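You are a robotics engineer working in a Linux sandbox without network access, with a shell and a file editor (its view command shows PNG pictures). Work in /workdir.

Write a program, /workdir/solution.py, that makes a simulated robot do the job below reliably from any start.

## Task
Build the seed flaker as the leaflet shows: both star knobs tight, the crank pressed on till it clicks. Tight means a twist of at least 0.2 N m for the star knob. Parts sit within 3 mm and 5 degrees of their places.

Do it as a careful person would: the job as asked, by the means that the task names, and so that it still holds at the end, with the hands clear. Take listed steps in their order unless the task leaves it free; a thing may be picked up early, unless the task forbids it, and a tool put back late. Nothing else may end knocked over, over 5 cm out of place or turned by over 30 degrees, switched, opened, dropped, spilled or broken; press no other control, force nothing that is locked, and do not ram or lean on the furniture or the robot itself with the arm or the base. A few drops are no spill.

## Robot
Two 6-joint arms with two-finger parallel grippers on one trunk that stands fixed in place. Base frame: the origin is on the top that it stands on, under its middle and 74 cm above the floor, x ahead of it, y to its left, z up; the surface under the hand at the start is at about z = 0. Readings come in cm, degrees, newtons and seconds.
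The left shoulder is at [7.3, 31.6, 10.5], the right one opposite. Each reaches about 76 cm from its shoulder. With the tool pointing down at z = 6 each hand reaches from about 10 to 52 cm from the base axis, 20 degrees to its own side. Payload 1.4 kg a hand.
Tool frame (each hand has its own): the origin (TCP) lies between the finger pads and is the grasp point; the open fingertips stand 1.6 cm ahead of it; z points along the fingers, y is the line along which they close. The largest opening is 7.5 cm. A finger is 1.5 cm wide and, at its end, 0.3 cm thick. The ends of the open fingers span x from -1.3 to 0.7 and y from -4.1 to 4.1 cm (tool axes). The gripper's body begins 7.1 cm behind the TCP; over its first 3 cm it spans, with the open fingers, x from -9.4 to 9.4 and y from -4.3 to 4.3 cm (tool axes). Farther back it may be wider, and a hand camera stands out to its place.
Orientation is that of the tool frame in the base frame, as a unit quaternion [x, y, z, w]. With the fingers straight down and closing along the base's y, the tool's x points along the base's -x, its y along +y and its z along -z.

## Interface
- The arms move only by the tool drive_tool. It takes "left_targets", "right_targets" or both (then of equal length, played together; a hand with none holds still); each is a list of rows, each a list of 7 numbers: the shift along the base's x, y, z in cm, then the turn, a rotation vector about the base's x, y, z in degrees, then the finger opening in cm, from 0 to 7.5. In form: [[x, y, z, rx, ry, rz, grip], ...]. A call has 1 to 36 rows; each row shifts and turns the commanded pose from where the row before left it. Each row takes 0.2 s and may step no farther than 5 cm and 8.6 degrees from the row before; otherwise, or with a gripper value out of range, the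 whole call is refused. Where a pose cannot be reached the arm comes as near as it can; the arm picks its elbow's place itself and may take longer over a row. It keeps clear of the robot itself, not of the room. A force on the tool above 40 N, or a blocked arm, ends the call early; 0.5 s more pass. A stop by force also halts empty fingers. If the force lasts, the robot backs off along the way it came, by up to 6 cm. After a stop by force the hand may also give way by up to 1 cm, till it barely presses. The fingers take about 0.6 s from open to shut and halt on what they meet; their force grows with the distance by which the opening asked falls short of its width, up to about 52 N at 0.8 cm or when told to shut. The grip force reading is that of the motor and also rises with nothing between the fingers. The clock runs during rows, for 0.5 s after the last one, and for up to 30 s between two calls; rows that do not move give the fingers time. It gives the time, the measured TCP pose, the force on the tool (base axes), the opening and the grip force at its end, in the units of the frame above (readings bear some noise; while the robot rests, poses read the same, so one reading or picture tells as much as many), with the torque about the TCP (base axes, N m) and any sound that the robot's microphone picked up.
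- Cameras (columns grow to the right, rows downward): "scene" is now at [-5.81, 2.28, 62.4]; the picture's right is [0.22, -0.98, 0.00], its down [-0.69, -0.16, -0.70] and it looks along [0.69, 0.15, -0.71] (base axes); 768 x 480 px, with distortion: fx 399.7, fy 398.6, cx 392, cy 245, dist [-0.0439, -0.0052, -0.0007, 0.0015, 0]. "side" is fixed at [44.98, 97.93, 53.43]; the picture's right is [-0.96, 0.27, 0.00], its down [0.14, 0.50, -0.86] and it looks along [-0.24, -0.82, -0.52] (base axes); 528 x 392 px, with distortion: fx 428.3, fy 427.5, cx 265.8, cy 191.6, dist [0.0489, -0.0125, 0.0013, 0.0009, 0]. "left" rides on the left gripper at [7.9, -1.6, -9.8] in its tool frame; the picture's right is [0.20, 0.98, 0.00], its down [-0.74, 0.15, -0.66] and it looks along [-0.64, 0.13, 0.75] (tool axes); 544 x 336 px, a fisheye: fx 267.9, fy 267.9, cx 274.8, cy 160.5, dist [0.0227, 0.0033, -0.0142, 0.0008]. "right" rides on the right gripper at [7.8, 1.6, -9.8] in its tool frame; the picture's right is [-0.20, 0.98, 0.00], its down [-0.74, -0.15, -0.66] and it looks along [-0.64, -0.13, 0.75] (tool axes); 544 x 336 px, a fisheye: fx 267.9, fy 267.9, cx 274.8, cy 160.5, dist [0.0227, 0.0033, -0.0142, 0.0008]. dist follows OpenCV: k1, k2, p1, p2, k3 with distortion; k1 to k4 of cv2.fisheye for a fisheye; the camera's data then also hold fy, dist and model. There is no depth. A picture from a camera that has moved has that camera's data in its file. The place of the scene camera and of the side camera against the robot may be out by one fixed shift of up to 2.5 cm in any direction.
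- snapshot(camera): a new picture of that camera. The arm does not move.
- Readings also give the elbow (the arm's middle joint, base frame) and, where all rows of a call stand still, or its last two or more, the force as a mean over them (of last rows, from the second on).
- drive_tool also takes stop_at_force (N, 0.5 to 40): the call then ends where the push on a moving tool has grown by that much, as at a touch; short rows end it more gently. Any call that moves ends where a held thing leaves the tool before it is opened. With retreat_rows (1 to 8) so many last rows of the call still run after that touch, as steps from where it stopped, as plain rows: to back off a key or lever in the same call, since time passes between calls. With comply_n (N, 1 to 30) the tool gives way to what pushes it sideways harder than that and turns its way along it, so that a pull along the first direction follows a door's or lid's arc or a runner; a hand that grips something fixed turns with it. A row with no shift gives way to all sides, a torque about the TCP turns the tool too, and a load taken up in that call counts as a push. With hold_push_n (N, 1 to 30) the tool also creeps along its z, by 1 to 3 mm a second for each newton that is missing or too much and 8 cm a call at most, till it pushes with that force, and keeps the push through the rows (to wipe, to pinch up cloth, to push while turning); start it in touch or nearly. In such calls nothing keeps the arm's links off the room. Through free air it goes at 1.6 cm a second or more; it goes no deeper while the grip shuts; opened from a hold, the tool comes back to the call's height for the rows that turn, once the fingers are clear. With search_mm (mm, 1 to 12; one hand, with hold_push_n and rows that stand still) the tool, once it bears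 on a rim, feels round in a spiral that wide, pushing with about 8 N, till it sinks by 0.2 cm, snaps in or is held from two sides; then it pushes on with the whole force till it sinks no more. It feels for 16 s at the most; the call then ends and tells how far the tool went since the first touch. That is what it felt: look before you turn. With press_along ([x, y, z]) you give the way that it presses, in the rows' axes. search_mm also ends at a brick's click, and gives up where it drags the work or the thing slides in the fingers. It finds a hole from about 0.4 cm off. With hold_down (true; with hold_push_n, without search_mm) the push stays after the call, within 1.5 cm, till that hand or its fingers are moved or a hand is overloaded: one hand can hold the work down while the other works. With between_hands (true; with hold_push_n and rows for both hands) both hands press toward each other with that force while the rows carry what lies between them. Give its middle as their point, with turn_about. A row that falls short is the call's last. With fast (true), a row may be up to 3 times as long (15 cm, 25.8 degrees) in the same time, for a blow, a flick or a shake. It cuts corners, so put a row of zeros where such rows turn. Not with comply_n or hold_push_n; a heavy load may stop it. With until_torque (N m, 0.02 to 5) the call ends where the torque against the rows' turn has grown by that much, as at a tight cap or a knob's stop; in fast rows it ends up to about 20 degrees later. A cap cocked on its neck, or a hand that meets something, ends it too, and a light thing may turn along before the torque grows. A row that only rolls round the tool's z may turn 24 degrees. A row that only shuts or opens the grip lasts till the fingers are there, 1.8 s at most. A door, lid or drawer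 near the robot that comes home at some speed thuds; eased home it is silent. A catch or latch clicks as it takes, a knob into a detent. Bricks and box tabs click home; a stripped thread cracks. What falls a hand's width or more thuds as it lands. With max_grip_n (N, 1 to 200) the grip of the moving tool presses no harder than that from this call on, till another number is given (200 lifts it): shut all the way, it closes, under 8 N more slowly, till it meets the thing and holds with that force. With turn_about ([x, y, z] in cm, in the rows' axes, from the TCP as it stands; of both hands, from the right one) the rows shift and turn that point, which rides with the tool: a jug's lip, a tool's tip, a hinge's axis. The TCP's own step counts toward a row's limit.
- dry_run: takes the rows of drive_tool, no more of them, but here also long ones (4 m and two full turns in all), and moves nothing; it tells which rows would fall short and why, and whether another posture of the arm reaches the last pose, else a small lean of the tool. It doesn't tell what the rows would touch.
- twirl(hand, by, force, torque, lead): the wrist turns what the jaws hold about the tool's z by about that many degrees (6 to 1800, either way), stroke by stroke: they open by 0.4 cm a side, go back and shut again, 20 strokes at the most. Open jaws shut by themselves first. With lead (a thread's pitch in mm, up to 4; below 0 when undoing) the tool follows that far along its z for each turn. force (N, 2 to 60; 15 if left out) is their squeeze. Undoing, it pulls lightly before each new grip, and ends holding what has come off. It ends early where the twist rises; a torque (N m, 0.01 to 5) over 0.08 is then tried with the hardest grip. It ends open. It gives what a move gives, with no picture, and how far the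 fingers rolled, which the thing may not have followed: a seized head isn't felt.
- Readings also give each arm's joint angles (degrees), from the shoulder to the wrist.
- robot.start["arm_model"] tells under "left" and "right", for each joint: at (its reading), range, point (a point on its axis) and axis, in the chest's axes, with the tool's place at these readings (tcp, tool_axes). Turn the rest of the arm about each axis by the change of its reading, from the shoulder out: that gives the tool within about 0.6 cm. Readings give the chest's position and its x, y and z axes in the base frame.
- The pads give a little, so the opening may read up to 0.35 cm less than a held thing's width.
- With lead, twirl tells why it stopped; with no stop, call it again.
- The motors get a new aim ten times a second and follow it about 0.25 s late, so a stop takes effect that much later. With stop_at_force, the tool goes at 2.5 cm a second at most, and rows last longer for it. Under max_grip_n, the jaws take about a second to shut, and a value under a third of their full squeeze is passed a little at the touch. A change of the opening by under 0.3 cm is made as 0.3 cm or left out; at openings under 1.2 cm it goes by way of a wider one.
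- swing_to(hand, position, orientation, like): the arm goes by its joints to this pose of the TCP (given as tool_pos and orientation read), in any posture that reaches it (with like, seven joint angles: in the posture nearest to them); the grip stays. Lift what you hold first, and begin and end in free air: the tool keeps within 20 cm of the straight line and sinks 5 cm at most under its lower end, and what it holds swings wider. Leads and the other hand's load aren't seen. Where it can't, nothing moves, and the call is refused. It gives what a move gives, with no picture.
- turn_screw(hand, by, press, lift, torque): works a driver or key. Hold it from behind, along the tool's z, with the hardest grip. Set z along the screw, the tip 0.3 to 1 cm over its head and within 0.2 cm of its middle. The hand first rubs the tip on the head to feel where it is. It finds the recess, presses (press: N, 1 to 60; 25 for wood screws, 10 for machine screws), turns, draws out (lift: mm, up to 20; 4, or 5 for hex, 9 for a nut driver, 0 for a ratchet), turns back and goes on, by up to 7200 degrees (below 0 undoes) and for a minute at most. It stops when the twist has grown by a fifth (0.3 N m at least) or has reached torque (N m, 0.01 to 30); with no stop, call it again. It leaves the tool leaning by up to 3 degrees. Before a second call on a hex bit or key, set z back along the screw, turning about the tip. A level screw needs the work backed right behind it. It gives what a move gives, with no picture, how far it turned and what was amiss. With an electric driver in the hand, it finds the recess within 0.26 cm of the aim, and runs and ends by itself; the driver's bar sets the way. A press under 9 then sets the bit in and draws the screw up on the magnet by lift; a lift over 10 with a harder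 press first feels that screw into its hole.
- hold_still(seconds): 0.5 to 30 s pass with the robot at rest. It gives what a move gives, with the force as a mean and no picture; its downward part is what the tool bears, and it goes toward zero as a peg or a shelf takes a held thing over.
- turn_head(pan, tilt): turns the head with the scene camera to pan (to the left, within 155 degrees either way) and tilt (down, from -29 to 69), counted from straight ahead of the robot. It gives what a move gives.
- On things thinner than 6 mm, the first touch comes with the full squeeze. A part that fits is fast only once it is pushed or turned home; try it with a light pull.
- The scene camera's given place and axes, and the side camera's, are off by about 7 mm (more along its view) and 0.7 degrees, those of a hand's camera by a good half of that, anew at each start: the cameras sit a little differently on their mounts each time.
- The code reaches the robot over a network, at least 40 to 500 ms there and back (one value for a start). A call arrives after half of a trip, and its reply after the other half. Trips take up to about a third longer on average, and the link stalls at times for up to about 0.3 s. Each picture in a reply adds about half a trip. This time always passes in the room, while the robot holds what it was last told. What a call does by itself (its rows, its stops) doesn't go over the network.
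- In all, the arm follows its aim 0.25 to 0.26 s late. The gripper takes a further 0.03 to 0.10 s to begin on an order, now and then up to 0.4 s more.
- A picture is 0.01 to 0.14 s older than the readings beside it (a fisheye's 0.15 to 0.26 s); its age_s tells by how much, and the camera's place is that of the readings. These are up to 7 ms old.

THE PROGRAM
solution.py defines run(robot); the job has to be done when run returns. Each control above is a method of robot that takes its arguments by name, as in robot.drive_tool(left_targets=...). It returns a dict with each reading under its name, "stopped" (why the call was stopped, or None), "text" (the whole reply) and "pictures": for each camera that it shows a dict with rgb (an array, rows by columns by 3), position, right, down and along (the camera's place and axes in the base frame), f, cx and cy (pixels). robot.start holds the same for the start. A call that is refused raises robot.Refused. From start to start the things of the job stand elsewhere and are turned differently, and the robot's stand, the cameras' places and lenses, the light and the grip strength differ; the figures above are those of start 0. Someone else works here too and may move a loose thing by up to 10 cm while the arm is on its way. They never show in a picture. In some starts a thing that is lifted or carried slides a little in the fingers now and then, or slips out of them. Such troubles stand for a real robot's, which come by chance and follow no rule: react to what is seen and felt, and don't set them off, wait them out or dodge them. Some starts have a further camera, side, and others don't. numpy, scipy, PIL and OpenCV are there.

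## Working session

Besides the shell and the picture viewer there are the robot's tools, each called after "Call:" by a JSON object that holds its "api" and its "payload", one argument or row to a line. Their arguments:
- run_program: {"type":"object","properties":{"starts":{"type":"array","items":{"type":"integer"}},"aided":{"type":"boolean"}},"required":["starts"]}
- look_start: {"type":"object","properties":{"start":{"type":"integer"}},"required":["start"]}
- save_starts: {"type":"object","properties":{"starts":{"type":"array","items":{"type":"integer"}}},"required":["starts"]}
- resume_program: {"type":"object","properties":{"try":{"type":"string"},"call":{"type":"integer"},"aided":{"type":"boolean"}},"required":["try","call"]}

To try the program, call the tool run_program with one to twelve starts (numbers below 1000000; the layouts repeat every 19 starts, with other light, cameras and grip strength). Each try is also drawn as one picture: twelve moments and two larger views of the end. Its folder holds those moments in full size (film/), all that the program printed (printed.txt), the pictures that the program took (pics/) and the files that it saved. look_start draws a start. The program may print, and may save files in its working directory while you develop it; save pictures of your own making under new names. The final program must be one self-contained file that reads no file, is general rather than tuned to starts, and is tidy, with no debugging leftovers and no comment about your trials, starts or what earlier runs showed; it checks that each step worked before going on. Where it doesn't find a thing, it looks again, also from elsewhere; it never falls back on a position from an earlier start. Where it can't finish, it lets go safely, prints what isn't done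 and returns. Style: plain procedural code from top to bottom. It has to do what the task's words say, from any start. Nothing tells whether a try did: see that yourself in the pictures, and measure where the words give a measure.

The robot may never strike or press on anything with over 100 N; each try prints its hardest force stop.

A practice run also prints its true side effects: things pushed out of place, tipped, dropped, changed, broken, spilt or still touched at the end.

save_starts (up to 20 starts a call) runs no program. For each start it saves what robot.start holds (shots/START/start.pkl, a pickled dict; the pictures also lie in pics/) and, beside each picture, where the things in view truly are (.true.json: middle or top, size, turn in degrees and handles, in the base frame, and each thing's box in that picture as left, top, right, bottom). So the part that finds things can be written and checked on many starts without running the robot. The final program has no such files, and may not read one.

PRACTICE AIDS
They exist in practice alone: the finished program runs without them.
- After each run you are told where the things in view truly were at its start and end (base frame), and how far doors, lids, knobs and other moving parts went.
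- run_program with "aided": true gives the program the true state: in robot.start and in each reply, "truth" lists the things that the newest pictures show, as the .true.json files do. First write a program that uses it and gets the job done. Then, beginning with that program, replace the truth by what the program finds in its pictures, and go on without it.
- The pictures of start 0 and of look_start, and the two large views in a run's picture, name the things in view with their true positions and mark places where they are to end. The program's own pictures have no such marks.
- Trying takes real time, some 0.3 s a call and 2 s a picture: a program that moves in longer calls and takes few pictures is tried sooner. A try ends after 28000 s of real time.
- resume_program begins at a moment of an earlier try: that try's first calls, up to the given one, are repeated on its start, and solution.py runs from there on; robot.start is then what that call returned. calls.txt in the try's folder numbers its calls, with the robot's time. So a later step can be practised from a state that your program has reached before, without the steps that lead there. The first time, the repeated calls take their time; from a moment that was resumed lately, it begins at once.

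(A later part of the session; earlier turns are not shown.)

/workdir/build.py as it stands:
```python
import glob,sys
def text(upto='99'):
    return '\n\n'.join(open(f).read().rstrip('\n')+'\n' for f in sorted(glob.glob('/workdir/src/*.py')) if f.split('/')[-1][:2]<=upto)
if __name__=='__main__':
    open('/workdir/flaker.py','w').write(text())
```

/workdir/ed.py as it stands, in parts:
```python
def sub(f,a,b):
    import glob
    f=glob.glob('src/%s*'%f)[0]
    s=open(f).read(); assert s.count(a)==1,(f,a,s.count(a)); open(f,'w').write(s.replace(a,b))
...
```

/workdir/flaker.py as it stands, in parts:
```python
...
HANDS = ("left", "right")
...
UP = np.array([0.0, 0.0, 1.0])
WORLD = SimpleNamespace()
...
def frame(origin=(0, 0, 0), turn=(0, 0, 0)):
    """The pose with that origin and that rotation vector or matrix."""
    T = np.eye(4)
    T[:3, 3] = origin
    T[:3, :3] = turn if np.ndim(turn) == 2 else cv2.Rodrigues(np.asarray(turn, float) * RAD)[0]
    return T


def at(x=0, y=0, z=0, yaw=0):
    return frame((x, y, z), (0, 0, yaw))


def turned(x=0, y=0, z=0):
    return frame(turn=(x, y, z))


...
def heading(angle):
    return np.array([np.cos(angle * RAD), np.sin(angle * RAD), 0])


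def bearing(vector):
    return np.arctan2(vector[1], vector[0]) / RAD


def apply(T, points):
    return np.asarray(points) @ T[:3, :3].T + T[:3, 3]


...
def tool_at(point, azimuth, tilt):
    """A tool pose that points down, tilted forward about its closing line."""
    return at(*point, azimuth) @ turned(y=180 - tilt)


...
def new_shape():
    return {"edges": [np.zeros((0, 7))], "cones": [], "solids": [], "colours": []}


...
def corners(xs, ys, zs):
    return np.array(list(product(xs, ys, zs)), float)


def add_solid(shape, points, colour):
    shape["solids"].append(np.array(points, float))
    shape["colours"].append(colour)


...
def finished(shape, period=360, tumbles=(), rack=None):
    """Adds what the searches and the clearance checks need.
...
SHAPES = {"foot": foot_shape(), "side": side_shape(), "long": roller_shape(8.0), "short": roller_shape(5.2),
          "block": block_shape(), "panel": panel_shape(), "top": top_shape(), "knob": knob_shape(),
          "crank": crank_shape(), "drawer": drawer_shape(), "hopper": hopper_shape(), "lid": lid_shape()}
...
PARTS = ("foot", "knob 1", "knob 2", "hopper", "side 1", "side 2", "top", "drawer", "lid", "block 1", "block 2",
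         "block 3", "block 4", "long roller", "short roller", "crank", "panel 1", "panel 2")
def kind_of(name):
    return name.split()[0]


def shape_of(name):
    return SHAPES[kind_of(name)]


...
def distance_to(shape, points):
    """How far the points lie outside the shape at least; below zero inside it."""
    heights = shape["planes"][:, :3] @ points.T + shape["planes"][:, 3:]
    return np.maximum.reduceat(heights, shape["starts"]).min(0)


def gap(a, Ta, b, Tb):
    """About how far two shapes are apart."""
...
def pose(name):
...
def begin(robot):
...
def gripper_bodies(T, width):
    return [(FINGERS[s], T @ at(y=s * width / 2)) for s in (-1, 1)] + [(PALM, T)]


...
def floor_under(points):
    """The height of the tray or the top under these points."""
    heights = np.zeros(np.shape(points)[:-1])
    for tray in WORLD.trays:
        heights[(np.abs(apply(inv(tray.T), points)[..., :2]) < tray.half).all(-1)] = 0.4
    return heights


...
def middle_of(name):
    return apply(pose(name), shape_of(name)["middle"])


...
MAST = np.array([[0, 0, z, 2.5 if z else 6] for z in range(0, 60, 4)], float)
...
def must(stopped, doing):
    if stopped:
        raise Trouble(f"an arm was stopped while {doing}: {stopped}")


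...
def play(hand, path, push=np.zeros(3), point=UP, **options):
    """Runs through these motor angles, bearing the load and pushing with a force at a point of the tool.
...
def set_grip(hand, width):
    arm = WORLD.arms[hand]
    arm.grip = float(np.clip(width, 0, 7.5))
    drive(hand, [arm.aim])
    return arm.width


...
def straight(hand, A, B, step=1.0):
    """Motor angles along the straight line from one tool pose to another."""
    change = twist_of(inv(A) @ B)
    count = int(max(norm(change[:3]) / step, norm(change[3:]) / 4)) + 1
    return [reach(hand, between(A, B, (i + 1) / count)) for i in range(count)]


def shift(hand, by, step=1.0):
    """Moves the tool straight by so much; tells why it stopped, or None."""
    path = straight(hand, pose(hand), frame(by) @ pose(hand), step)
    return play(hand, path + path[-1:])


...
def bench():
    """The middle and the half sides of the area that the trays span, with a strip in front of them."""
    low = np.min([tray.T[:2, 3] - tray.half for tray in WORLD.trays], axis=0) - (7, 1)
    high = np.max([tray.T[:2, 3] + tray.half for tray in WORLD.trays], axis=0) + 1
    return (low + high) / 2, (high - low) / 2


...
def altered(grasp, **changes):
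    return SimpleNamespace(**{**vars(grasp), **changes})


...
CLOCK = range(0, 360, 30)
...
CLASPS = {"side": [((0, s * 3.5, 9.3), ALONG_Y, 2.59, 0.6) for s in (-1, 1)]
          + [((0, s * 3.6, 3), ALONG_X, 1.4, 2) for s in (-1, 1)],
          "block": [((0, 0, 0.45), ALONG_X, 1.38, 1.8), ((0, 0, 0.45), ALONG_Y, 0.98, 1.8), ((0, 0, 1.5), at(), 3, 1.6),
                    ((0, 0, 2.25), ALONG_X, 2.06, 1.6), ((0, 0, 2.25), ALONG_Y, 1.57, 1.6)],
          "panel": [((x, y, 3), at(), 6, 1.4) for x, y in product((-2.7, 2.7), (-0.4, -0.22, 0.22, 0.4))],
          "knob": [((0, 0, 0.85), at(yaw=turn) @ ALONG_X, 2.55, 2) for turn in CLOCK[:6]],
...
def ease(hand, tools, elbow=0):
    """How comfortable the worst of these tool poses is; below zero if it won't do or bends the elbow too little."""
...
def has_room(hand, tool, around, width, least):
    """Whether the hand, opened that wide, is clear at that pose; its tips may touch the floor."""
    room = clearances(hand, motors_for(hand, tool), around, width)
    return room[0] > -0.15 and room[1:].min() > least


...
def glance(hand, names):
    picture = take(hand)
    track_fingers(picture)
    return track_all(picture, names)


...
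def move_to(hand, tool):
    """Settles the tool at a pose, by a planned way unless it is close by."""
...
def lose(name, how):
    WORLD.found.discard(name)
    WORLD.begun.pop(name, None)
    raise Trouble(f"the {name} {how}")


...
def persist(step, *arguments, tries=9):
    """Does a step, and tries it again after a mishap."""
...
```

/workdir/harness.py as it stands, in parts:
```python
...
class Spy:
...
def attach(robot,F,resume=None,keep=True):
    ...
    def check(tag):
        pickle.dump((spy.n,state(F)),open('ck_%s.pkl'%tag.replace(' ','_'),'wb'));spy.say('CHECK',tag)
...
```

View /workdir/v/show.jpg

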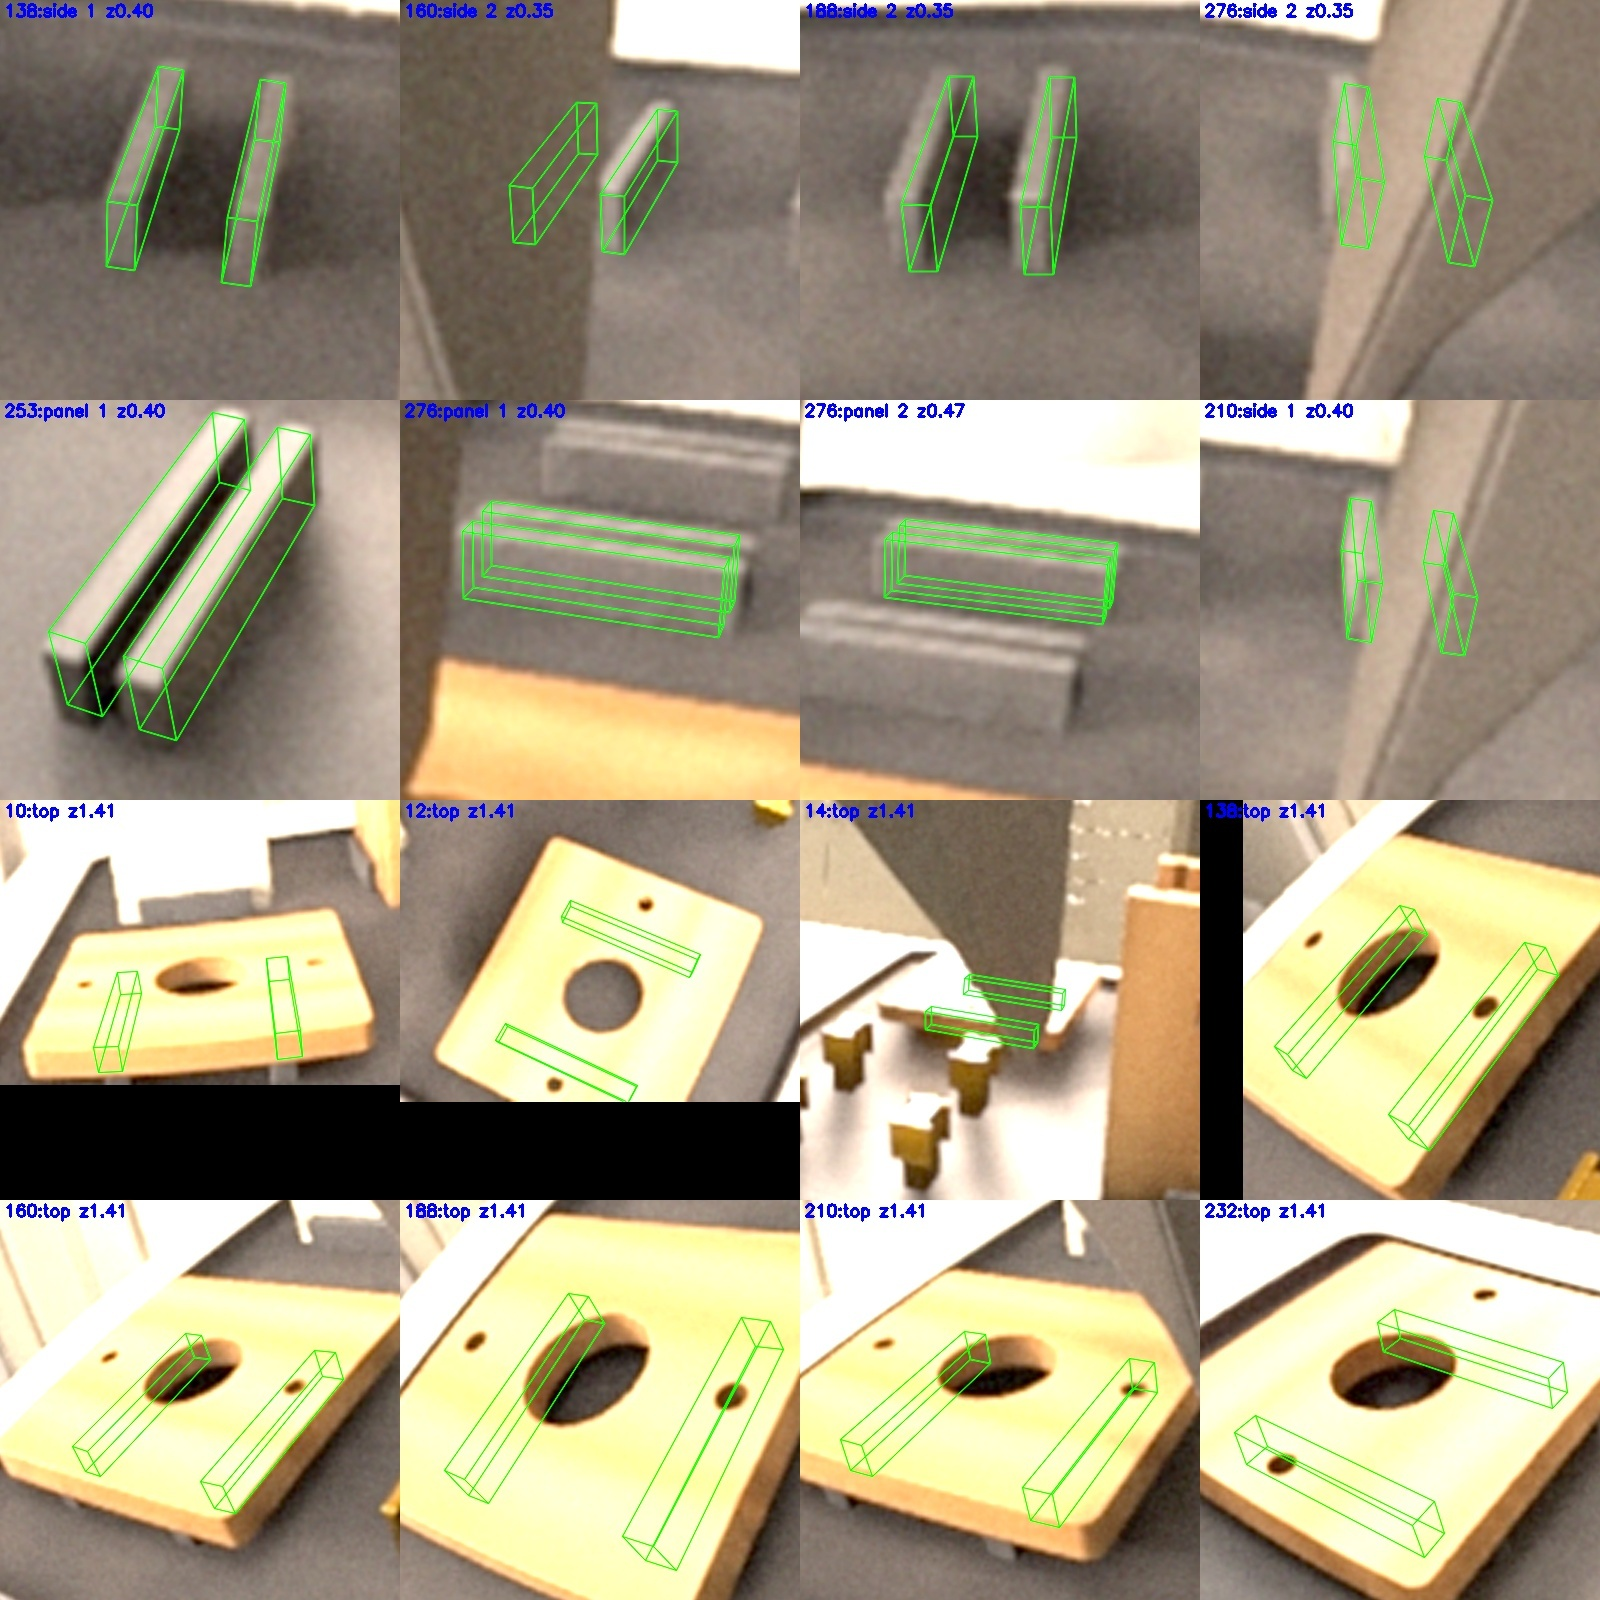

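```bash
cd /workdir; grep -n "def floor_under" -A14 src/*.py | cut -d- -f3- ; grep -n "def tool_at" -A8 src/*.py | cut -d- -f3-; grep -n "def middle_of" -A4 src/*.py| cut -d- -f3-; sed -n '205,232p' src/30_state.py; cat ed.py plan_test.py; cat src/85_foot.py
```

```text
src/40_vision.py:379:def floor_under(points):
    """The height of the tray or the top under these points."""
    heights = np.zeros(np.shape(points)[:-1])
    for tray in WORLD.trays:
        heights[(np.abs(apply(inv(tray.T), points)[..., :2]) < tray.half).all(-1)] = 0.4
    return heights


def placings(picture, name, places, rests):
    """The most promising resting poses of a part over these places, by its colours and edges."""
    shape, camera, lens = shape_of(name), pose(picture.eye), picture.lens
    back, tints = inv(camera), sorted(set(shape["tints"]))
    colours, layers = np.array([colour_map(picture, t) for t in tints]), np.searchsorted(tints, shape["tints"])
    places = places + floor_under(places)[:, None] * UP
    found, covers = [], screens(picture)
src/10_geometry.py:100:def tool_at(point, azimuth, tilt):
    """A tool pose that points down, tilted forward about its closing line."""
    return at(*point, azimuth) @ turned(y=180 - tilt)
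src/40_vision.py:441:def middle_of(name):
    return apply(pose(name), shape_of(name)["middle"])


def set_resting(name, T, sigma):


def note(reply):
    for hand in HANDS:
        note_tool(hand, read_tool(reply, hand))
        WORLD.arms[hand].width = reply[hand + "_grip_width"]
    WORLD.reply = reply
    return reply


def begin(robot):
    start = robot.start
    vars(WORLD).update(robot=robot, cover=np.zeros((0, 0)), nodes={}, arms={}, found=set(), seats={}, begun={},
                       trays=[], racks=[], unknown={}, adrift=set(), mishaps=0, dice=np.random.default_rng(1))
    chest = frame(start["chest position"], np.array(start["chest axes"], float).T)
    for hand in HANDS:
        arm = WORLD.arms[hand] = upright_arm(start["arm_model"][hand], chest)
        read = read_tool(start, hand)
        vars(arm).update(q=joints_for(arm, read), aim=read, lag=TRAILING, planned=joints_for(arm, read),
                         course=np.zeros(6), grip=7.5, holds=None, seat=at(), lens=start["pictures"][hand],
                         mount=inv(read) @ read_camera(start["pictures"][hand]),
                         errors=np.array([0, 0, 0, 0, 0, 0, 0.1, 0.2, 0.1]),
                         rows=add_unknowns([2.5] * 6 + [0.15, 0.25, 0.3]))
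        arm.unstand = at(*-arm.points[0, :2])
        set_node(hand + " stand", None, inv(arm.unstand), [0.7, 0.7, 0.7, 0.5, 0.5, 0.1])
        set_node(hand, hand + " stand", at(), PLAY)
        set_node(hand + " eye", hand, arm.mount, [0.25, 0.25, 0.6, 0.3, 0.3, 0.3])
    note(start)
def sub(f,a,b):
    import glob
    f=glob.glob('src/%s*'%f)[0]
    s=open(f).read(); assert s.count(a)==1,(f,a,s.count(a)); open(f,'w').write(s.replace(a,b))
def swap(f,a,b,new):
    import glob
    fn=glob.glob(f'/workdir/src/{f}*')[0];s=open(fn).read();i=s.index(a);j=s.index(b,i) if b else len(s)
    open(fn,'w').write(s[:i]+new+s[j:])
import dbg,flaker as F,numpy as np,time,sys
from flaker import *
def setup(s):
    begin(dbg.Fake(s));T=dbg.truth(s);cnt={}
    WORLD.seats={'foot':at()}
    for t in T:
        n=t['name'];k={'flaker foot':'foot','flaker side':'side','guard panel':'panel','bearing block':'block','flaker top':'top','seed hopper':'hopper','hopper lid':'lid','flake drawer':'drawer','star knob':'knob'}.get(n,n)
        x,y,_=t['centre'];z=t['foot_top_z'][0];yaw=t['yaw']
        if 'roller' in k: P=at(x,y+(1.4 if 'long' in k else 0),2,-90)
        elif k=='drawer': P=at(x,y,.4,yaw)@at(y=-3.7)
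        else: P=at(x,y,z,yaw)
        if k in('side','panel','block','knob'): cnt[k]=cnt.get(k,0)+1;k+=' %d'%cnt[k]
        set_node(k,None,P);WORLD.found.add(k)
    set_node('knob 2',None,at(y=-6.5)@pose('knob 1'));set_node('crank',None,at(0,13.5)@pose('drawer')@at(z=1.08)@at(-.4,0));WORLD.found|={'knob 2','crank'}
ORDER=["side 1","side 2","short roller","long roller","block 1","block 2","block 3","block 4","panel 1","panel 2","top","knob 1","knob 2","crank","drawer","hopper","lid"]
if __name__=='__main__':
  for s in eval(sys.argv[1]):
    setup(s);WORLD.trays=find_trays(developed('scene',WORLD.robot.start['pictures']['scene']));f0=twist_of(pose('foot'))[[0,1,5]].round()
    if len(WORLD.trays)<2: print(s,'trays',len(WORLD.trays));continue
    site=site_pose();sl=next(slides(site),None);set_node('foot',None,site);out=[]
    for n in ORDER:
        if n not in WORLD.found: out.append(n+' missing');WORLD.seats[n]=PLACES[n].seats[0];set_node(n,'foot',WORLD.seats[n]);continue
        G=seat_goals(n);o=next(carries(n,pose(n),G),None);rel=''
        if o is None:
            rel='*';o=next((o for y in range(0,360,45) for o in carries(n,at(15,5,pose(n)[2,3]-.4,y),G)),None);rel+='' if any(carries(n,pose(n),[[pose(n)]])) or any(carries(n,(P:=pose(n)),[[P]])) else '!'
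        i=0
        if o:
            h,g,i=o;qs=[motors_for(h,T@g.T) for T in G[i]]
            out.append('%s%s:%s%.0f'%(n[:2],rel,h[0],min(joint_margin(h,q) for q in qs)))
        else: out.append(n+' NO')
        WORLD.seats[n]=PLACES[n].seats[i];set_node(n,'foot',WORLD.seats[n])
        if n=='drawer':
            P=[(h,g) for h,g,_ in carries(n,None,[[pose(n),outward(n,6.9)@pose(n)]],grasps=pushes(n))];out.append('push'+''.join(h[0] for h,g in P))
    print(s,f0,twist_of(site)[[0,1,5]].round(),sl and len(sl[1]),'|'.join(out),flush=True)
# ---------------------------------------------------------------------------- the steps of their own

def site_pose():
    """Where the foot is to stand: near the right tray, and well within the reach of the left arm."""
    base = WORLD.arms["left"].points[0] * (1, 1, 0)
    for margin, angle in product((3, 2.5, 2, 1), range(-40, 20)):
        site = at(*(base + 28 * heading(angle)), angle - 48)
        footprint = corners(*(np.linspace(-h - margin, h + margin, 8) for h in (7.5, 6)), [0])
        if not floor_under(apply(site, footprint)).any():
            return site
    raise Trouble("there is no room between the trays")


def slides(site):
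    """The ways in which the left hand can slide the foot towards the site, by way of the middle of the gap."""
    now = at(*pose("foot")[:2, 3], 0, yaw_of(pose("foot")))
    lane = corners([site[0, 3]], np.arange(-10, 60.0), [0])
    left, right = WORLD.trays
    lane = lane[(floor_under(lane) == 0) & (lane[:, 1] < left.T[1, 3]) & (lane[:, 1] > right.T[1, 3])].mean(0)
    miss, around = wrapped(yaw_of(site) - yaw_of(now)), surroundings("left", ["foot"], [])
    for short in range(0, 180, 30):
        for turn, grasp in product((miss, miss - 360 * np.sign(miss)), GRASPS["foot"]):
            turn -= np.sign(turn) * short
            stops = [at(*lane, yaw_of(now) + turn * share) for share in np.linspace(0, 1, 5)] if abs(turn) > 15 else []
            stops = [now] + stops + ([] if short else [site])
            qs = [motors_for("left", stop @ grasp.T) for stop in stops]
            if (all(joint_margin("left", q) > 8 and clearance("left", q, around, 7.5) > 0.8 for q in qs)
                    and np.abs(np.diff(qs, axis=0)).max() < 100):
                yield grasp, stops[1:]


def slide_foot():
    """The foot is too heavy to carry: the fingers hold it by its slots, take off some weight and slide it."""
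    site = site_pose()
    for _ in range(4):
        if "foot" not in WORLD.found:
            look_for("foot")
        if norm(twist_of(inv(site) @ pose("foot")) / (2.5, 2.5, 9, 9, 9, 8)) < 1:
            WORLD.seats["foot"] = at()
            return
        grasp, stops = next(slides(site), (None, None))
        if grasp is None:
            break
        pick("left", "foot", grasp)
        tools = [at(z=0.3) @ stop @ inv(relative("foot", "left")) for stop in [pose("foot")] + stops]
        for A, B in zip(tools, tools[1:]):
            way = (B - A)[:3, 3]
            must(play("left", straight("left", A, B, 1.2), way / max(norm(way), 3) * 6), "sliding the foot")
        for force in np.arange(8, 22, 2.5):
            log("slid", twist_of(inv(stops[-1]) @ pose("foot")))
            miss = (stops[-1] - pose("foot"))[:3, 3] * (1, 1, 0)
            if norm(miss) < 1.4:
                break
            must(play("left", [reach("left", tools[-1])] * 3, miss / norm(miss) * force), "sliding the foot")
        for _ in range(2):
            must(play("left", [WORLD.arms["left"].q] * 2), "sliding the foot")
        let_go("left", None, 1.0)
        set_node("foot", None, at(*pose("foot")[:2, 3], 0, yaw_of(pose("foot"))), RESTING + SLIDING * 0.3)
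        glance("left", ["foot"])
    raise Trouble("the foot can't be brought into reach")
```

```bash
cd /workdir; cat > e5.py <<'E'
from ed import sub,swap
sub('20','''def finger_shape(s):''','''def rack_shape(xs, ys, zs):
    """Two rails opposite each other, in the frame of the part that they hold."""
    shape = new_shape()
    for s in (-1, 1):
        add_solid(shape, corners(xs, ys, zs) * (s, s, 1), None)
    return finished(shape)


def finger_shape(s):''')
sub('20','''FINGERS, PALM =''','''RACKS = {"side": rack_shape((0.75, 1.3), (-2.55, 2.55), (0, 1.4)), "top": rack_shape((2.2, 3), (-4.3, 4.3), (-1, 0)),
         "panel": rack_shape((-2.6, 2.6), (0.25, 0.8), (0, 1.25))}
RACKS["long"] = RACKS["short"] = rack_shape((-1.3, 1.3), (1.1, 1.45), (-1.6, -1.3))
FINGERS, PALM =''')
sub('30','''trays=[], racks=[], unknown={}, adrift=set(), mishaps=0, dice=np.random.default_rng(1))''','''trays=[], racks=[], unknown={}, adrift=set(), mishaps=0, misses=[],
                       dice=np.random.default_rng(1))''')
sub('50','''def surroundings(hand, skip=(), other_at=None):
    """What that hand has to keep clear of: the parts, and the other arm as it stands or at given angles."""
    skip = set(skip) | {WORLD.arms[hand].holds}
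    bodies = [(shape_of(name), pose(name), 0) for name in sorted(WORLD.found - skip)] + list(WORLD.unknown.values())
    balls = [MAST]
''','''def parts_but(skip):
    return [(shape_of(name), pose(name), 0) for name in sorted(WORLD.found - set(skip))]


def surroundings(hand, skip=(), other_at=None, racks=()):
    """What that hand has to keep clear of: the parts, and the other arm as it stands or at given angles."""
    bodies, balls = [*parts_but({*skip, WORLD.arms[hand].holds}), *WORLD.unknown.values(), *racks], [MAST]
''')
sub('60','''    WORLD.racks = [middle_of(name) for name in WORLD.found
                   if kind_of(name) in ("side", "panel", "long", "short", "top")]
''','''    WORLD.racks = [(RACKS[kind_of(name)], pose(name), 0) for name in PARTS if kind_of(name) in RACKS]
''')
sub('70','''    """Grasps for a part that has fallen over, from all round the lines in CLASPS: (point, z along it, width, spare)."""
    grasps = [SimpleNamespace(T=at(*point) @ axis @ turned(z=angle) @ turned(x=flip) @ at(z=-1),
                              width=width, spare=spare, cost=0, final=False)
              for (point, axis, width, spare), angle, flip
              in product(CLASPS.get(kind, []), range(0, 360, 10), (90, -90))]
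    return [grasp for grasp in grasps
            if all(gap(*body, SHAPES[kind], at()) > 0.18 for body in gripper_bodies(grasp.T, grasp.width + 0.7))]
''','''    """Grasps for a part that has fallen over, from all round the lines in CLASPS: (point, z along it, width, spare)."""
    grasps = [SimpleNamespace(T=at(*point) @ axis @ turned(z=angle) @ turned(x=flip) @ at(z=-1),
                              width=width, spare=spare, cost=0, final=False)
              for (point, axis, width, spare), angle, flip
              in product(CLASPS.get(kind, []), range(0, 360, 10), (90, -90))]
    grasps = [grasp for grasp in grasps
              if all(gap(*body, SHAPES[kind], at()) > 0.18 for body in gripper_bodies(grasp.T, grasp.width + 0.7))]
    return grasps + [altered(grasp, spare=0.9, cost=5) for grasp in grasps[::3] if grasp.spare > 1.2]
''')
sub('70','''def carries(name''','''def misses_like(tool):
    """How often the fingers have failed to close on the line on which they would close at this pose."""
    return sum(norm(apply(tool, UP) - apply(miss, UP)) < 0.6 and abs(tool[:3, 1] @ miss[:3, 1]) > 0.95
               for miss in WORLD.misses)


def carries(name''')
sub('70','''            tool = start @ grasp.T
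            taking = ease(hand, [tool, at(z=5) @ tool]) * (1 - tool[2, 2]) / 2 if tool[2, 2] < -0.55 else -1
''','''            tool = start @ grasp.T
            if tool[2, 2] > -0.55 or misses_like(tool) > 1 and not grasp.final:
                continue
            taking = ease(hand, [tool, at(z=5) @ tool]) * (1 - tool[2, 2]) / 2
            whim += 6 * misses_like(tool)
''')
sub('70','''    arounds, clear = {hand: surroundings(hand, [name], []) for hand in hands}, {}
''','''    arounds, clear = {hand: surroundings(hand, [name], [], WORLD.racks) for hand in hands}, {}
''')
sub('70','''            width = grasp.width + grasp.spare
            clear[hand, id(grasp)] = start is None or has_room(hand, start @ grasp.T, arounds[hand], width, 0.15)
''','''            clear[hand, id(grasp)] = start is None or all(
                has_room(hand, start @ grasp.T, arounds[hand], grasp.width + wider, least)
                for wider, least in ((grasp.spare, 0.15), (0, 0)))
''')
sub('80','''    if not max(grasp.width - 0.6, 0.1) < width < grasp.width + 0.4:
''','''    if not max(grasp.width - 0.6, 0.1) < width < grasp.width + 0.4:
        WORLD.misses.append(pose(name) @ grasp.T)
''')
sub('80','''    shape, others = shape_of(name), [(shape_of(part), pose(part)) for part in WORLD.found - {name}]
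    taken = np.array([rack[:2] for rack in WORLD.racks] + [(0, 0)] + [arm.points[0, :2] for arm in WORLD.arms.values()])
    room = np.r_[[4.5] * len(WORLD.racks), 8, 10, 10]
''','''    shape, others = shape_of(name), parts_but([name]) + WORLD.racks
    bases = np.array([(0, 0)] + [arm.points[0, :2] for arm in WORLD.arms.values()])
''')
sub('80','''(norm(points[:, None, :2] - taken, axis=2) > room).all()
                and all(gap(shape, spot, *part) > 2.5 for part in others))''','''(norm(points[:, None, :2] - bases, axis=2) > (8, 10, 10)).all()
                and all(gap(shape, spot, *body[:2]) > 2.5 for body in others))''')
sub('80','''def take_up(name''','''def ways_out(name):
    """The short shifts along the floor by which a part meets nothing, those into the open first."""
    shape, others, options = shape_of(name), parts_but([name]) + WORLD.racks, []
    for way in (4 * heading(angle) for angle in CLOCK):
        poses = [frame(way * share) @ pose(name) for share in (0, 0.25, 0.5, 0.75, 1)]
        rooms = [min(gap(shape, T, *body[:2]) for body in others) for T in poses]
        rims = [np.ptp(floor_under(apply(T, shape["points"]))) for T in poses]
        if min(rooms) > min(rooms[0], 0.3) - 0.15 and max(rims) == rims[0]:
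            options.append((0.2 * norm(poses[-1][:2, 3] - bench()[0] + (12, 0)) - min(rooms[-1], 3), way))
    return [way for _, way in sorted(options, key=lambda option: option[0])]


def drag(name):
    """Draws a part that no hand can take a little way into the open, with shut fingers on its top."""
    middle, span = middle_of(name), np.arange(-4, 4.1, 0.8)
    points = middle + corners(span, span, np.arange(-7, 7, 0.1))
    inside = points[distance_to(shape_of(name), apply(inv(pose(name)), points)) < -0.1]
    tops = sorted({tuple(point[:2]): point for point in inside}.values(), key=lambda top: norm((top - middle)[:2]))
    for way, top, hand, tilt in product(ways_out(name)[:3], tops, HANDS, (10, 25)):
        tool = tool_at(top, bearing(top - WORLD.arms[hand].points[0]), tilt) @ at(z=-1.55)
        tools, hold = [tool, frame(way) @ tool, at(z=4) @ tool], inv(pose(name)) @ tool
        if ease(hand, tools) > 0 and all(has_room(hand, T, surroundings(hand, [name], [], WORLD.racks), 0, 0.15)
                                         for T in tools):
            set_grip(hand, 0)
            move_to(hand, tools[2])
            if glance(hand, [name])[name]:
                tool = pose(name) @ hold
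                move_to(hand, at(z=1) @ tool)
                path = straight(hand, pose(hand), tool, 0.3) + straight(hand, tool, frame(way) @ tool, 0.4)
                must(play(hand, path + path[-1:], -5 * UP), f"drawing out the {name}")
                must(shift(hand, 3 * UP), f"leaving the {name}")
            return


def take_up(name''')
sub('80','''    lose(name, "lies where no hand can take it")''','''    if WORLD.mishaps > 1:
        drag(name)
    lose(name, "lay where no hand could take it")''')
sub('90','''    for attempt in range(tries):
        WORLD.mishaps''','''    WORLD.misses = []
    for attempt in range(tries):
        WORLD.mishaps''')
E
python3 e5.py && python3 build.py && cat > solution.py <<'E'
import sys;sys.path.insert(0,'/workdir')
import harness,flaker as F
from flaker import *
def run(robot):
    r=harness.attach(robot,F,keep=False);begin(r);persist(survey);r.check('survey');persist(slide_foot);r.check('slide_foot')
E
```

```text
(no output)
```

Call:
{"api": "run_program", "payload": {
  "starts": [71],
  "aided": true
}}

```text
start 71: the program ran to its end; ended at 196 s after 66 calls; force stops 0; side effects: none; picture: runs/053_start71/film.png
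truly, at the start (base frame, cm): flaker foot middle [41.1, 25.5, 1.3], turned 19.0 degrees; flaker side middle [44.5, 50.5, 7.0], turned -90.0 degrees; guard panel middle [42.0, 60.2, 3.4], turned -90.0 degrees; bearing block middle [33.0, 49.0, 1.9], turned -90.0 degrees; bearing block middle [27.0, 49.0, 1.9], turned -90.0 degrees; flaker side middle [44.5, 44.0, 7.0], turned 90.0 degrees; guard panel middle [47.5, 60.2, 3.4], turned -90.0 degrees; bearing block middle [33.0, 43.2, 1.9], turned -90.0 degrees; bearing block middle [27.0, 43.2, 1.9], turned -90.0 degrees; long roller middle [26.5, 0.6, 2.0], turned 0.0 degrees; short roller middle [33.2, 2.0, 2.0], turned 0.0 degrees; flaker top middle [30.5, 59.5, 1.9], turned -90.0 degrees; seed hopper middle [50.0, -18.1, 4.0], turned -48.0 degrees; hopper lid middle [34.8, -17.0, 2.1], turned -90.0 degrees; flake drawer middle [44.4, -6.0, 2.2], turned -90.0 degrees; star knob middle [26.0, -12.5, 1.2], turned -90.0 degrees
truly, at the end (base frame, cm): flaker foot middle [33.4, 24.1, 1.3], turned -57.0 degrees; flaker side middle [44.5, 50.5, 7.0], turned -90.0 degrees; guard panel middle [42.0, 60.2, 3.4], turned -90.0 degrees; bearing block middle [33.0, 49.0, 1.9], turned -90.0 degrees; bearing block middle [27.0, 49.0, 1.9], turned -90.0 degrees; flaker side middle [44.5, 44.0, 7.0], turned 90.0 degrees; guard panel middle [47.5, 60.2, 3.4], turned -90.0 degrees; bearing block middle [33.0, 43.2, 1.9], turned -90.0 degrees; bearing block middle [27.0, 43.2, 1.9], turned -90.0 degrees; long roller middle [26.5, 0.6, 2.0], turned 0.0 degrees; short roller middle [33.2, 2.0, 2.0], turned 0.0 degrees; flaker top middle [30.5, 59.5, 1.9], turned -90.0 degrees; seed hopper middle [50.0, -18.1, 4.0], turned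 -48.0 degrees; hopper lid middle [34.8, -17.0, 2.1], turned -90.0 degrees; flake drawer middle [44.4, -6.0, 2.2], turned -90.0 degrees; star knob middle [26.0, -12.5, 1.2], turned -90.0 degrees
```

```bash
cd /workdir; ./rs 053_start71/ck_slide_foot.pkl "[(WORLD.seats.__setitem__(n,PLACES[n].seats[0]),set_node(n,'foot',PLACES[n].seats[0],(.05,.05,.05,.3,.3,.5))) for n in ORDER[:7]];WORLD.arms['left'].grip=4;glance('right',site_parts('block 3'));glance('left',site_parts('block 3'));set_resting('block 4',at(38,44,.4),RESTING);WORLD.found.discard('block 4');look_for('block 4');r.check('found');persist(install,'block 4');r.check('done')"
```

```text
(no output)
```

Call:
{"api": "resume_program", "payload": {
  "try": "052_start71",
  "call": 236
}}

```text
start 71: the program ran to its end; ended at 965 s after 115 calls; force stops 0; side effects: none; picture: runs/054_start71/film.png
truly, at the start (base frame, cm): flaker foot middle [41.1, 25.5, 1.3], turned 19.0 degrees; flaker side middle [44.5, 50.5, 7.0], turned -90.0 degrees; guard panel middle [42.0, 60.2, 3.4], turned -90.0 degrees; bearing block middle [33.0, 49.0, 1.9], turned -90.0 degrees; bearing block middle [27.0, 49.0, 1.9], turned -90.0 degrees; flaker side middle [44.5, 44.0, 7.0], turned 90.0 degrees; guard panel middle [47.5, 60.2, 3.4], turned -90.0 degrees; bearing block middle [33.0, 43.2, 1.9], turned -90.0 degrees; bearing block middle [27.0, 43.2, 1.9], turned -90.0 degrees; long roller middle [26.5, 0.6, 2.0], turned 0.0 degrees; short roller middle [33.2, 2.0, 2.0], turned 0.0 degrees; flaker top middle [30.5, 59.5, 1.9], turned -90.0 degrees; seed hopper middle [50.0, -18.1, 4.0], turned -48.0 degrees; hopper lid middle [34.8, -17.0, 2.1], turned -90.0 degrees; flake drawer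 middle [44.4, -6.0, 2.2], turned -90.0 degrees; star knob middle [26.0, -12.5, 1.2], turned -90.0 degrees
truly, at the end (base frame, cm): flaker foot middle [33.5, 24.1, 1.3], turned -58.0 degrees; flaker side middle [31.4, 27.6, 7.6], turned -58.0 degrees; guard panel middle [42.0, 60.2, 3.4], turned -90.0 degrees; bearing block middle [34.2, 19.8, 10.9], turned 121.0 degrees; bearing block middle [30.0, 26.7, 10.9], turned -58.0 degrees; flaker side middle [35.6, 20.7, 7.6], turned 122.0 degrees; guard panel middle [47.5, 60.2, 3.4], turned -90.0 degrees; bearing block middle [32.8, 28.5, 10.9], turned -59.0 degrees; bearing block middle [37.1, 21.5, 10.9], turned -58.0 degrees; long roller middle [32.8, 22.1, 9.0], turned 32.0 degrees; short roller middle [34.9, 25.1, 9.0], turned -148.0 degrees; flaker top middle [30.5, 59.5, 1.9], turned -90.0 degrees; seed hopper middle [50.0, -18.1, 4.0], turned -48.0 degrees; hopper lid middle [34.8, -17.0, 2.1], turned -90.0 degrees; flake drawer middle [44.4, -6.0, 2.2], turned -90.0 degrees; star knob middle [26.0, -12.5, 1.2], turned -90.0 degrees
Trying again, as the block 4 lay where no hand could take it.
Trying again, as the block 4 lay where no hand could take it.
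Trying again, as the block 4 lay where no hand could take it.
```

```bash
cd /workdir; grep -v "^[0-9]*     \|arrived\|pic " runs/054_start71/log.txt | cut -c1-150 | head -120
```

```text
3 drive_tool {'left_targets': 22} t=633 ([29.9, 42.56, 12.56], [1.4, -1.1, 0.5], 7.45)  
5 drive_tool {'left_targets': 16} t=638 ([27.78, 56.35, 17.51], [0.3, -3.4, -2.0], 7.45)  
6 look for block 4 [37.75 43.75  0.  ] 4 2.7998494144861734 [ 39.7   42.59   1.19  41.75 100.79 100.82]
7 drive_tool {'left_targets': 21} t=644 ([40.05, 44.34, 7.77], [-0.2, 0.1, 0.0], 7.45)  
9 drive_tool {'left_targets': 16} t=648 ([41.89, 41.74, 8.38], [-0.3, 0.3, 1.1], 7.45)  
10 look for block 4 [40.52 43.39  0.  ] 4 5.131482788144408 [ 39.71  42.57   1.19  41.53 101.03 101.01]
10 look for block 4 [40.52 43.39  0.  ] 4 6.331858881534744 [ 39.72  42.58   1.19  40.65 100.85  99.98]
10 look for block 4 [40.52 43.39  0.  ] 33 6.04923132642313 [ 39.75  42.53   1.14  38.41 101.45 100.96]
10 look for block 4 [40.52 43.39  0.  ] 4 5.326138691907949 [ 39.71  42.56   1.19  41.51 101.08 101.03]
10 CHECK found
10 TROUBLE the block 4 lay where no hand could take it
10 CHECK t10
11 drive_tool {'right_targets': 23} t=668 ([26.46, -36.79, 19.62], [2.5, 0.3, 0.5], 7.5)  
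12 drive_tool {'left_targets': 27} t=674 ([-11.33, 69.37, 17.56], [1.8, -2.7, -1.9], 7.45)  
13 drive_tool {'left_targets': 28} t=681 ([31.06, 54.99, 10.45], [-0.2, 0.0, 1.5], 7.45)  
15 drive_tool {'left_targets': 21} t=686 ([39.13, 40.2, 14.18], [-5.0, -1.2, -3.3], 7.45)  
16 look for block 4 [40.51 43.38  0.  ] 4 2.4131949073917522 [ 39.72  42.63   1.21  42.27 100.36 100.35]
17 drive_tool {'left_targets': 12} t=691 ([36.1, 43.43, 7.4], [2.6, -0.5, 1.1], 7.45)  
19 drive_tool {'left_targets': 15} t=695 ([41.26, 44.56, 7.92], [-3.9, -0.6, -1.7], 7.45)  
20 look for block 4 [40.56 43.42  0.  ] 4 5.590994969645516 [ 39.78  42.58   1.2   39.27 100.58  98.05]
20 look for block 4 [40.56 43.42  0.  ] 4 6.403088604597369 [ 39.77  42.55   1.21  39.67 100.97  98.58]
20 look for block 4 [40.56 43.42  0.  ] 33 6.4664800330208365 [ 39.78  42.55   1.2   39.93 100.96  98.82]
20 look for block 4 [40.56 43.42  0.  ] 4 5.591477111513247 [ 39.78  42.55   1.19  41.46 101.01 100.73]
20 TROUBLE the block 4 lay where no hand could take it
20 CHECK t20
21 drive_tool {'left_targets': 32} t=717 ([-11.26, 69.27, 17.59], [0.6, 0.2, -1.9], 7.45)  
22 drive_tool {'right_targets': 7} t=719 ([26.58, -36.78, 19.12], [-1.1, 1.3, -1.7], 7.5)  
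23 drive_tool {'left_targets': 21} t=724 ([27.37, 43.95, 12.96], [1.0, 3.7, 1.6], 7.45)  
25 drive_tool {'left_targets': 15} t=728 ([41.07, 35.79, 11.54], [-3.8, 0.0, -1.7], 7.45)  
26 look for block 4 [40.59 43.36  0.  ] 4 1.9962678132547276 [ 39.82  42.47   1.21  41.92 100.69 100.69]
27 drive_tool {'left_targets': 27} t=736 ([37.77, 45.22, 10.36], [-1.2, -0.5, -0.9], 7.45)  
29 drive_tool {'left_targets': 18} t=740 ([39.08, 44.86, 8.99], [-1.7, 0.3, 0.3], 7.45)  
30 look for block 4 [40.63 43.28  0.  ] 4 5.4993519927458046 [ 39.8   42.64   1.17  40.09 102.95 100.67]
30 look for block 4 [40.63 43.28  0.  ] 4 6.042780317101287 [ 39.83  42.49   1.2   39.35 100.52  98.56]
30 look for block 4 [40.63 43.28  0.  ] 33 6.2078957599419216 [ 39.83  42.65   1.08  36.56 101.53  99.28]
30 look for block 4 [40.63 43.28  0.  ] 4 5.488700474174781 [ 39.76  42.67   1.46  41.55 108.59  92.52]
31 drive_tool {'left_targets': 1} t=756 ([39.06, 44.92, 9.01], [0.6, -0.6, -0.3], 0.0)  
32 drive_tool {'left_targets': 14} t=760 ([40.2, 44.12, 7.48], [0.9, -0.2, 1.7], 0.0)  
33 saw {'block 4': True}
34 drive_tool {'left_targets': 12} t=763 ([40.18, 43.94, 4.17], [0.1, -1.0, 1.2], 0.0)  
35 drive_tool {'left_targets': 15} t=767 ([36.58, 41.86, 2.62], [2.2, 0.9, -0.1], 0.0)  
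36 drive_tool {'left_targets': 4} t=768 ([36.39, 41.8, 5.5], [-0.9, 0.7, -2.8], 0.0)  
36 TROUBLE the block 4 lay where no hand could take it
36 CHECK t36
37 drive_tool {'left_targets': 1} t=769 ([36.37, 41.84, 5.59], [0.7, 0.8, -1.4], 1.2)  
38 drive_tool {'right_targets': 7} t=771 ([26.52, -37.03, 19.64], [0.6, 0.7, 1.1], 7.5)  
39 drive_tool {'left_targets': 26} t=777 ([-11.49, 69.43, 17.55], [1.1, -1.9, -2.1], 1.2)  
40 drive_tool {'left_targets': 23} t=782 ([27.14, 47.62, 12.4], [-0.1, 2.4, 1.7], 7.5)  
42 drive_tool {'left_targets': 20} t=788 ([39.6, 36.36, 17.81], [-1.4, -1.0, -1.7], 7.5)  
43 look for block 4 [40.55 43.45  0.  ] 4 1.9114776702863114 [38.8  42.11  1.2  43.69 99.21 99.14]
44 drive_tool {'left_targets': 30} t=796 ([36.09, 43.0, 9.4], [-1.2, 0.2, 2.3], 7.5)  
46 drive_tool {'left_targets': 26} t=802 ([34.34, 43.15, 7.74], [2.7, 1.4, 1.4], 7.5)  
47 look for block 4 [39.65 42.87  0.  ] 4 4.576541957009686 [38.76 42.14  1.18 44.48 98.3  98.19]
47 look for block 4 [39.65 42.87  0.  ] 4 5.502232034112755 [38.78 42.14  1.17 43.17 98.42 97.06]
47 look for block 4 [39.65 42.87  0.  ] 33 5.3035746705600895 [38.79 42.14  1.17 43.22 98.44 97.08]
47 look for block 4 [39.65 42.87  0.  ] 4 4.663792570632104 [38.78 42.14  1.17 44.47 98.32 98.2 ]
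48 drive_tool {'left_targets': 36} t=825 ([39.46, 43.13, 5.8], [1.0, -0.5, 2.2], 5.41)  
49 drive_tool {'left_targets': 6} t=827 ([39.22, 43.33, 4.88], [0.2, -0.6, 0.8], 5.41)  
50 saw {'block 4': True}
50 over block 4 [ 0.28  0.26 -0.26 -1.12 -0.86 -0.52]
51 drive_tool {'left_targets': 9} t=830 ([39.13, 43.63, 4.72], [0.3, -1.0, 1.1], 5.41)  
52 saw {'block 4': True}
52 over block 4 [-0.    0.12 -0.14  0.14 -0.14  0.3 ]
53 drive_tool {'left_targets': 9} t=832 ([39.15, 43.74, 4.48], [0.5, -0.1, 1.5], 5.41)  
54 saw {'block 4': True}
54 over block 4 [-0.09  0.04  0.04 -0.08 -0.09  0.12]
55 drive_tool {'left_targets': 8} t=835 ([39.14, 43.56, 1.95], [0.5, 0.4, 1.0], 3.91)  
56 drive_tool {'left_targets': 1} t=836 ([39.16, 43.58, 1.95], [-1.0, 1.2, 2.0], 2.85)  
56 at block 4 [ 0.02  0.08  0.04 -0.18 -0.51  0.21] 2.85
57 drive_tool {'left_targets': 5} t=838 ([39.04, 43.46, 4.74], [0.0, 0.3, -2.2], 2.85)  
58 drive_tool {'left_targets': 36} t=846 ([16.55, -1.96, 4.65], [1.9, -1.0, 1.7], 2.85)  
59 drive_tool {'left_targets': 8} t=848 ([16.87, -1.25, 3.04], [-0.2, -0.9, 1.4], 2.85)  
60 saw {'block 4': True}
61 drive_tool {'left_targets': 9} t=850 ([17.07, -1.04, 2.45], [-0.1, 1.3, 1.2], 2.85)  
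62 drive_tool {'left_targets': 6} t=852 ([17.09, -1.16, 1.85], [0.1, 0.0, 6.1], 2.85)  
62 set down block 4 [-0.06  0.22  0.11 -0.49  0.3  -0.51]
63 drive_tool {'left_targets': 1} t=853 ([17.05, -0.86, 1.88], [2.2, -0.5, 5.3], 3.84)  
64 drive_tool {'left_targets': 5} t=855 ([17.03, -0.95, 5.32], [0.5, 0.9, -2.4], 3.86)  
65 drive_tool {'left_targets': 36} t=863 ([18.04, 70.35, 17.35], [0.8, 3.7, 1.0], 3.86)  
66 drive_tool {'left_targets': 11} t=866 ([-11.59, 69.03, 18.07], [0.7, 1.0, 1.1], 3.86)  
67 drive_tool {'right_targets': 27} t=872 ([17.53, 1.22, 4.46], [-0.6, 0.9, 1.4], 4.69)  
68 saw {'block 4': True}
68 over block 4 [-0.07  0.14  0.03 -0.32 -0.07 -2.13]
69 drive_tool {'right_targets': 9} t=875 ([17.73, 1.21, 4.46], [-1.9, -1.0, 0.4], 4.69)  
70 saw {'block 4': True}
70 over block 4 [-0.08 -0.07  0.03 -0.32  0.01 -0.21]
71 drive_tool {'right_targets': 8} t=877 ([17.56, 1.25, 2.05], [-0.3, -0.8, 2.2], 3.2)  
72 drive_tool {'right_targets': 1} t=878 ([17.49, 1.2, 2.04], [-0.2, -1.3, 2.5], 1.38)  
72 at block 4 [-0.06  0.08 -0.16  0.03 -0.06 -0.11] 1.38
73 drive_tool {'right_targets': 5} t=880 ([17.57, 0.86, 5.06], [-0.3, 0.7, -2.6], 1.38)  
74 drive_tool {'left_targets': 5} t=882 ([-11.51, 69.02, 17.95], [-0.7, -0.6, 1.1], 3.86)  
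75 drive_tool {'right_targets': 31} t=888 ([30.86, -2.0, 28.27], [-1.9, -0.2, 0.9], 1.38)  
76 in hand block 4 [-0.04  0.05 -0.07 -0.51 -1.41 -0.17] 20
77 drive_tool {'left_targets': 36} t=897 ([36.82, 13.96, 32.03], [0.8, -0.2, 3.5], 3.56)  
78 drive_tool {'left_targets': 18} t=902 ([27.27, 3.65, 31.85], [-1.5, 0.1, 0.3], 3.56)  
78 drift [-0.03  0.37 -0.9   0.71 -1.03  0.52]
79 saw {'block 4': True}
80 saw {'block 4': True}
80 over block 4 [-0.19  0.91  0.35  0.22 -0.87  0.02]
81 drive_tool {'left_targets': 9} t=904 ([27.4, 4.29, 31.22], [-0.9, -0.1, 2.1], 3.56)  
82 saw {'block 4': True}
83 saw {'block 4': True}
83 over block 4 [ 0.08  0.17 -0.07 -0.14 -0.09 -0.16]
84 drive_tool {'left_targets': 9} t=907 ([27.51, 4.17, 30.91], [0.4, -0.2, 1.4], 3.56)  
85 saw {'block 4': True}
86 saw {'block 4': True}
86 over block 4 [ 0.1  -0.13  0.09  0.02 -0.06 -0.19]
87 drive_tool {'left_targets': 9} t=910 ([27.29, 4.25, 31.18], [-0.2, -0.2, 1.6], 3.56)  
88 saw {'block 4': True}
89 saw {'block 4': True}
89 over block 4 [-0.07  0.16 -0.07 -0.1  -0.04 -0.06]
90 drive_tool {'left_targets': 10} t=914 ([28.71, 0.55, 30.03], [-0.7, 2.4, -1.7], 3.56)  
91 drive_tool {'left_targets': 1} t=914 ([28.69, 0.51, 30.36], [0.0, 1.5, 0.2], 2.02)  
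91 at block 4 [-0.26 -0.58  0.02  0.65 -0.11  0.21] 2.02
92 drive_tool {'right_targets': 1} t=916 ([30.93, -2.05, 28.03], [-1.3, -2.4, 0.2], 2.48)  
93 drive_tool {'right_targets': 8} t=918 ([27.06, -4.22, 27.71], [2.1, 0.2, 1.5], 2.48)  
94 drive_tool {'right_targets': 36} t=926 ([26.96, -36.76, 19.13], [0.0, 1.2, -1.9], 2.48)  
95 drive_tool {'right_targets': 2} t=927 ([26.8, -36.87, 19.27], [-1.1, 1.2, -3.1], 2.48)  
96 in hand block 4 [-0.29  0.    0.22  0.46  4.76  0.48] 22
97 drive_tool {'left_targets': 36} t=936 ([34.31, 19.46, 17.89], [-1.1, -0.6, 0.2], 2.02)  
```

```bash
cd /workdir; python3 - <<'E'
from ed import sub
sub('80','-5 * UP), f"drawing out','-9 * UP), f"drawing out')
E
./rs 053_start71/ck_slide_foot.pkl "[(WORLD.seats.__setitem__(n,PLACES[n].seats[0]),set_node(n,'foot',PLACES[n].seats[0],(.05,.05,.05,.3,.3,.5))) for n in ORDER[:7]];WORLD.arms['left'].grip=4;glance('left',site_parts('block 3'));set_resting('block 4',at(38,44,.4),RESTING);WORLD.found.discard('block 4');look_for('block 4');print(middle_of('block 4'));drag('block 4');print(WORLD.reply['left_wrist_force'])"
awk '{if(NR>1&&$2-p>9.5)print $0,$2-p;p=$2}' runs/052_start75/calls.txt | head -20; ls runs/052_start75/pics/*.png | sed -n '28,70p' | xargs -n1 basename | tr '\n' ' '
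```

```text
5 24.7 s drive_tool 13.5
8 41.3 s drive_tool 9.9
22 121.7 s drive_tool 38.5
35 165.9 s drive_tool 10.1
150 504.8 s drive_tool 9.6
173 605.4 s drive_tool 34.4
181 665.2 s drive_tool 37.5
505 1589.7 s drive_tool 17.1
646 1964.9 s drive_tool 9.8
658 2036.0 s drive_tool 26.6
075_left.png 077_left.png 080_left.png 083_left.png 085_right.png 087_left.png 091_left.png 093_left.png 098_right.png 102_left.png 104_left.png 107_left.png 116_left.png 119_left.png 121_left.png 127_left.png 129_right.png 132_left.png 133_right.png 142_left.png 143_right.png 146_left.png 153_left.png 155_right.png 158_left.png 159_right.png 170_left.png 171_right.png 176_left.png 182_left.png 184_right.png 187_left.png 188_right.png 194_left.png 195_right.png 203_left.png 205_left.png 207_left.png 210_right.png 212_right.png 214_left.png 216_left.png 223_left.png 
```

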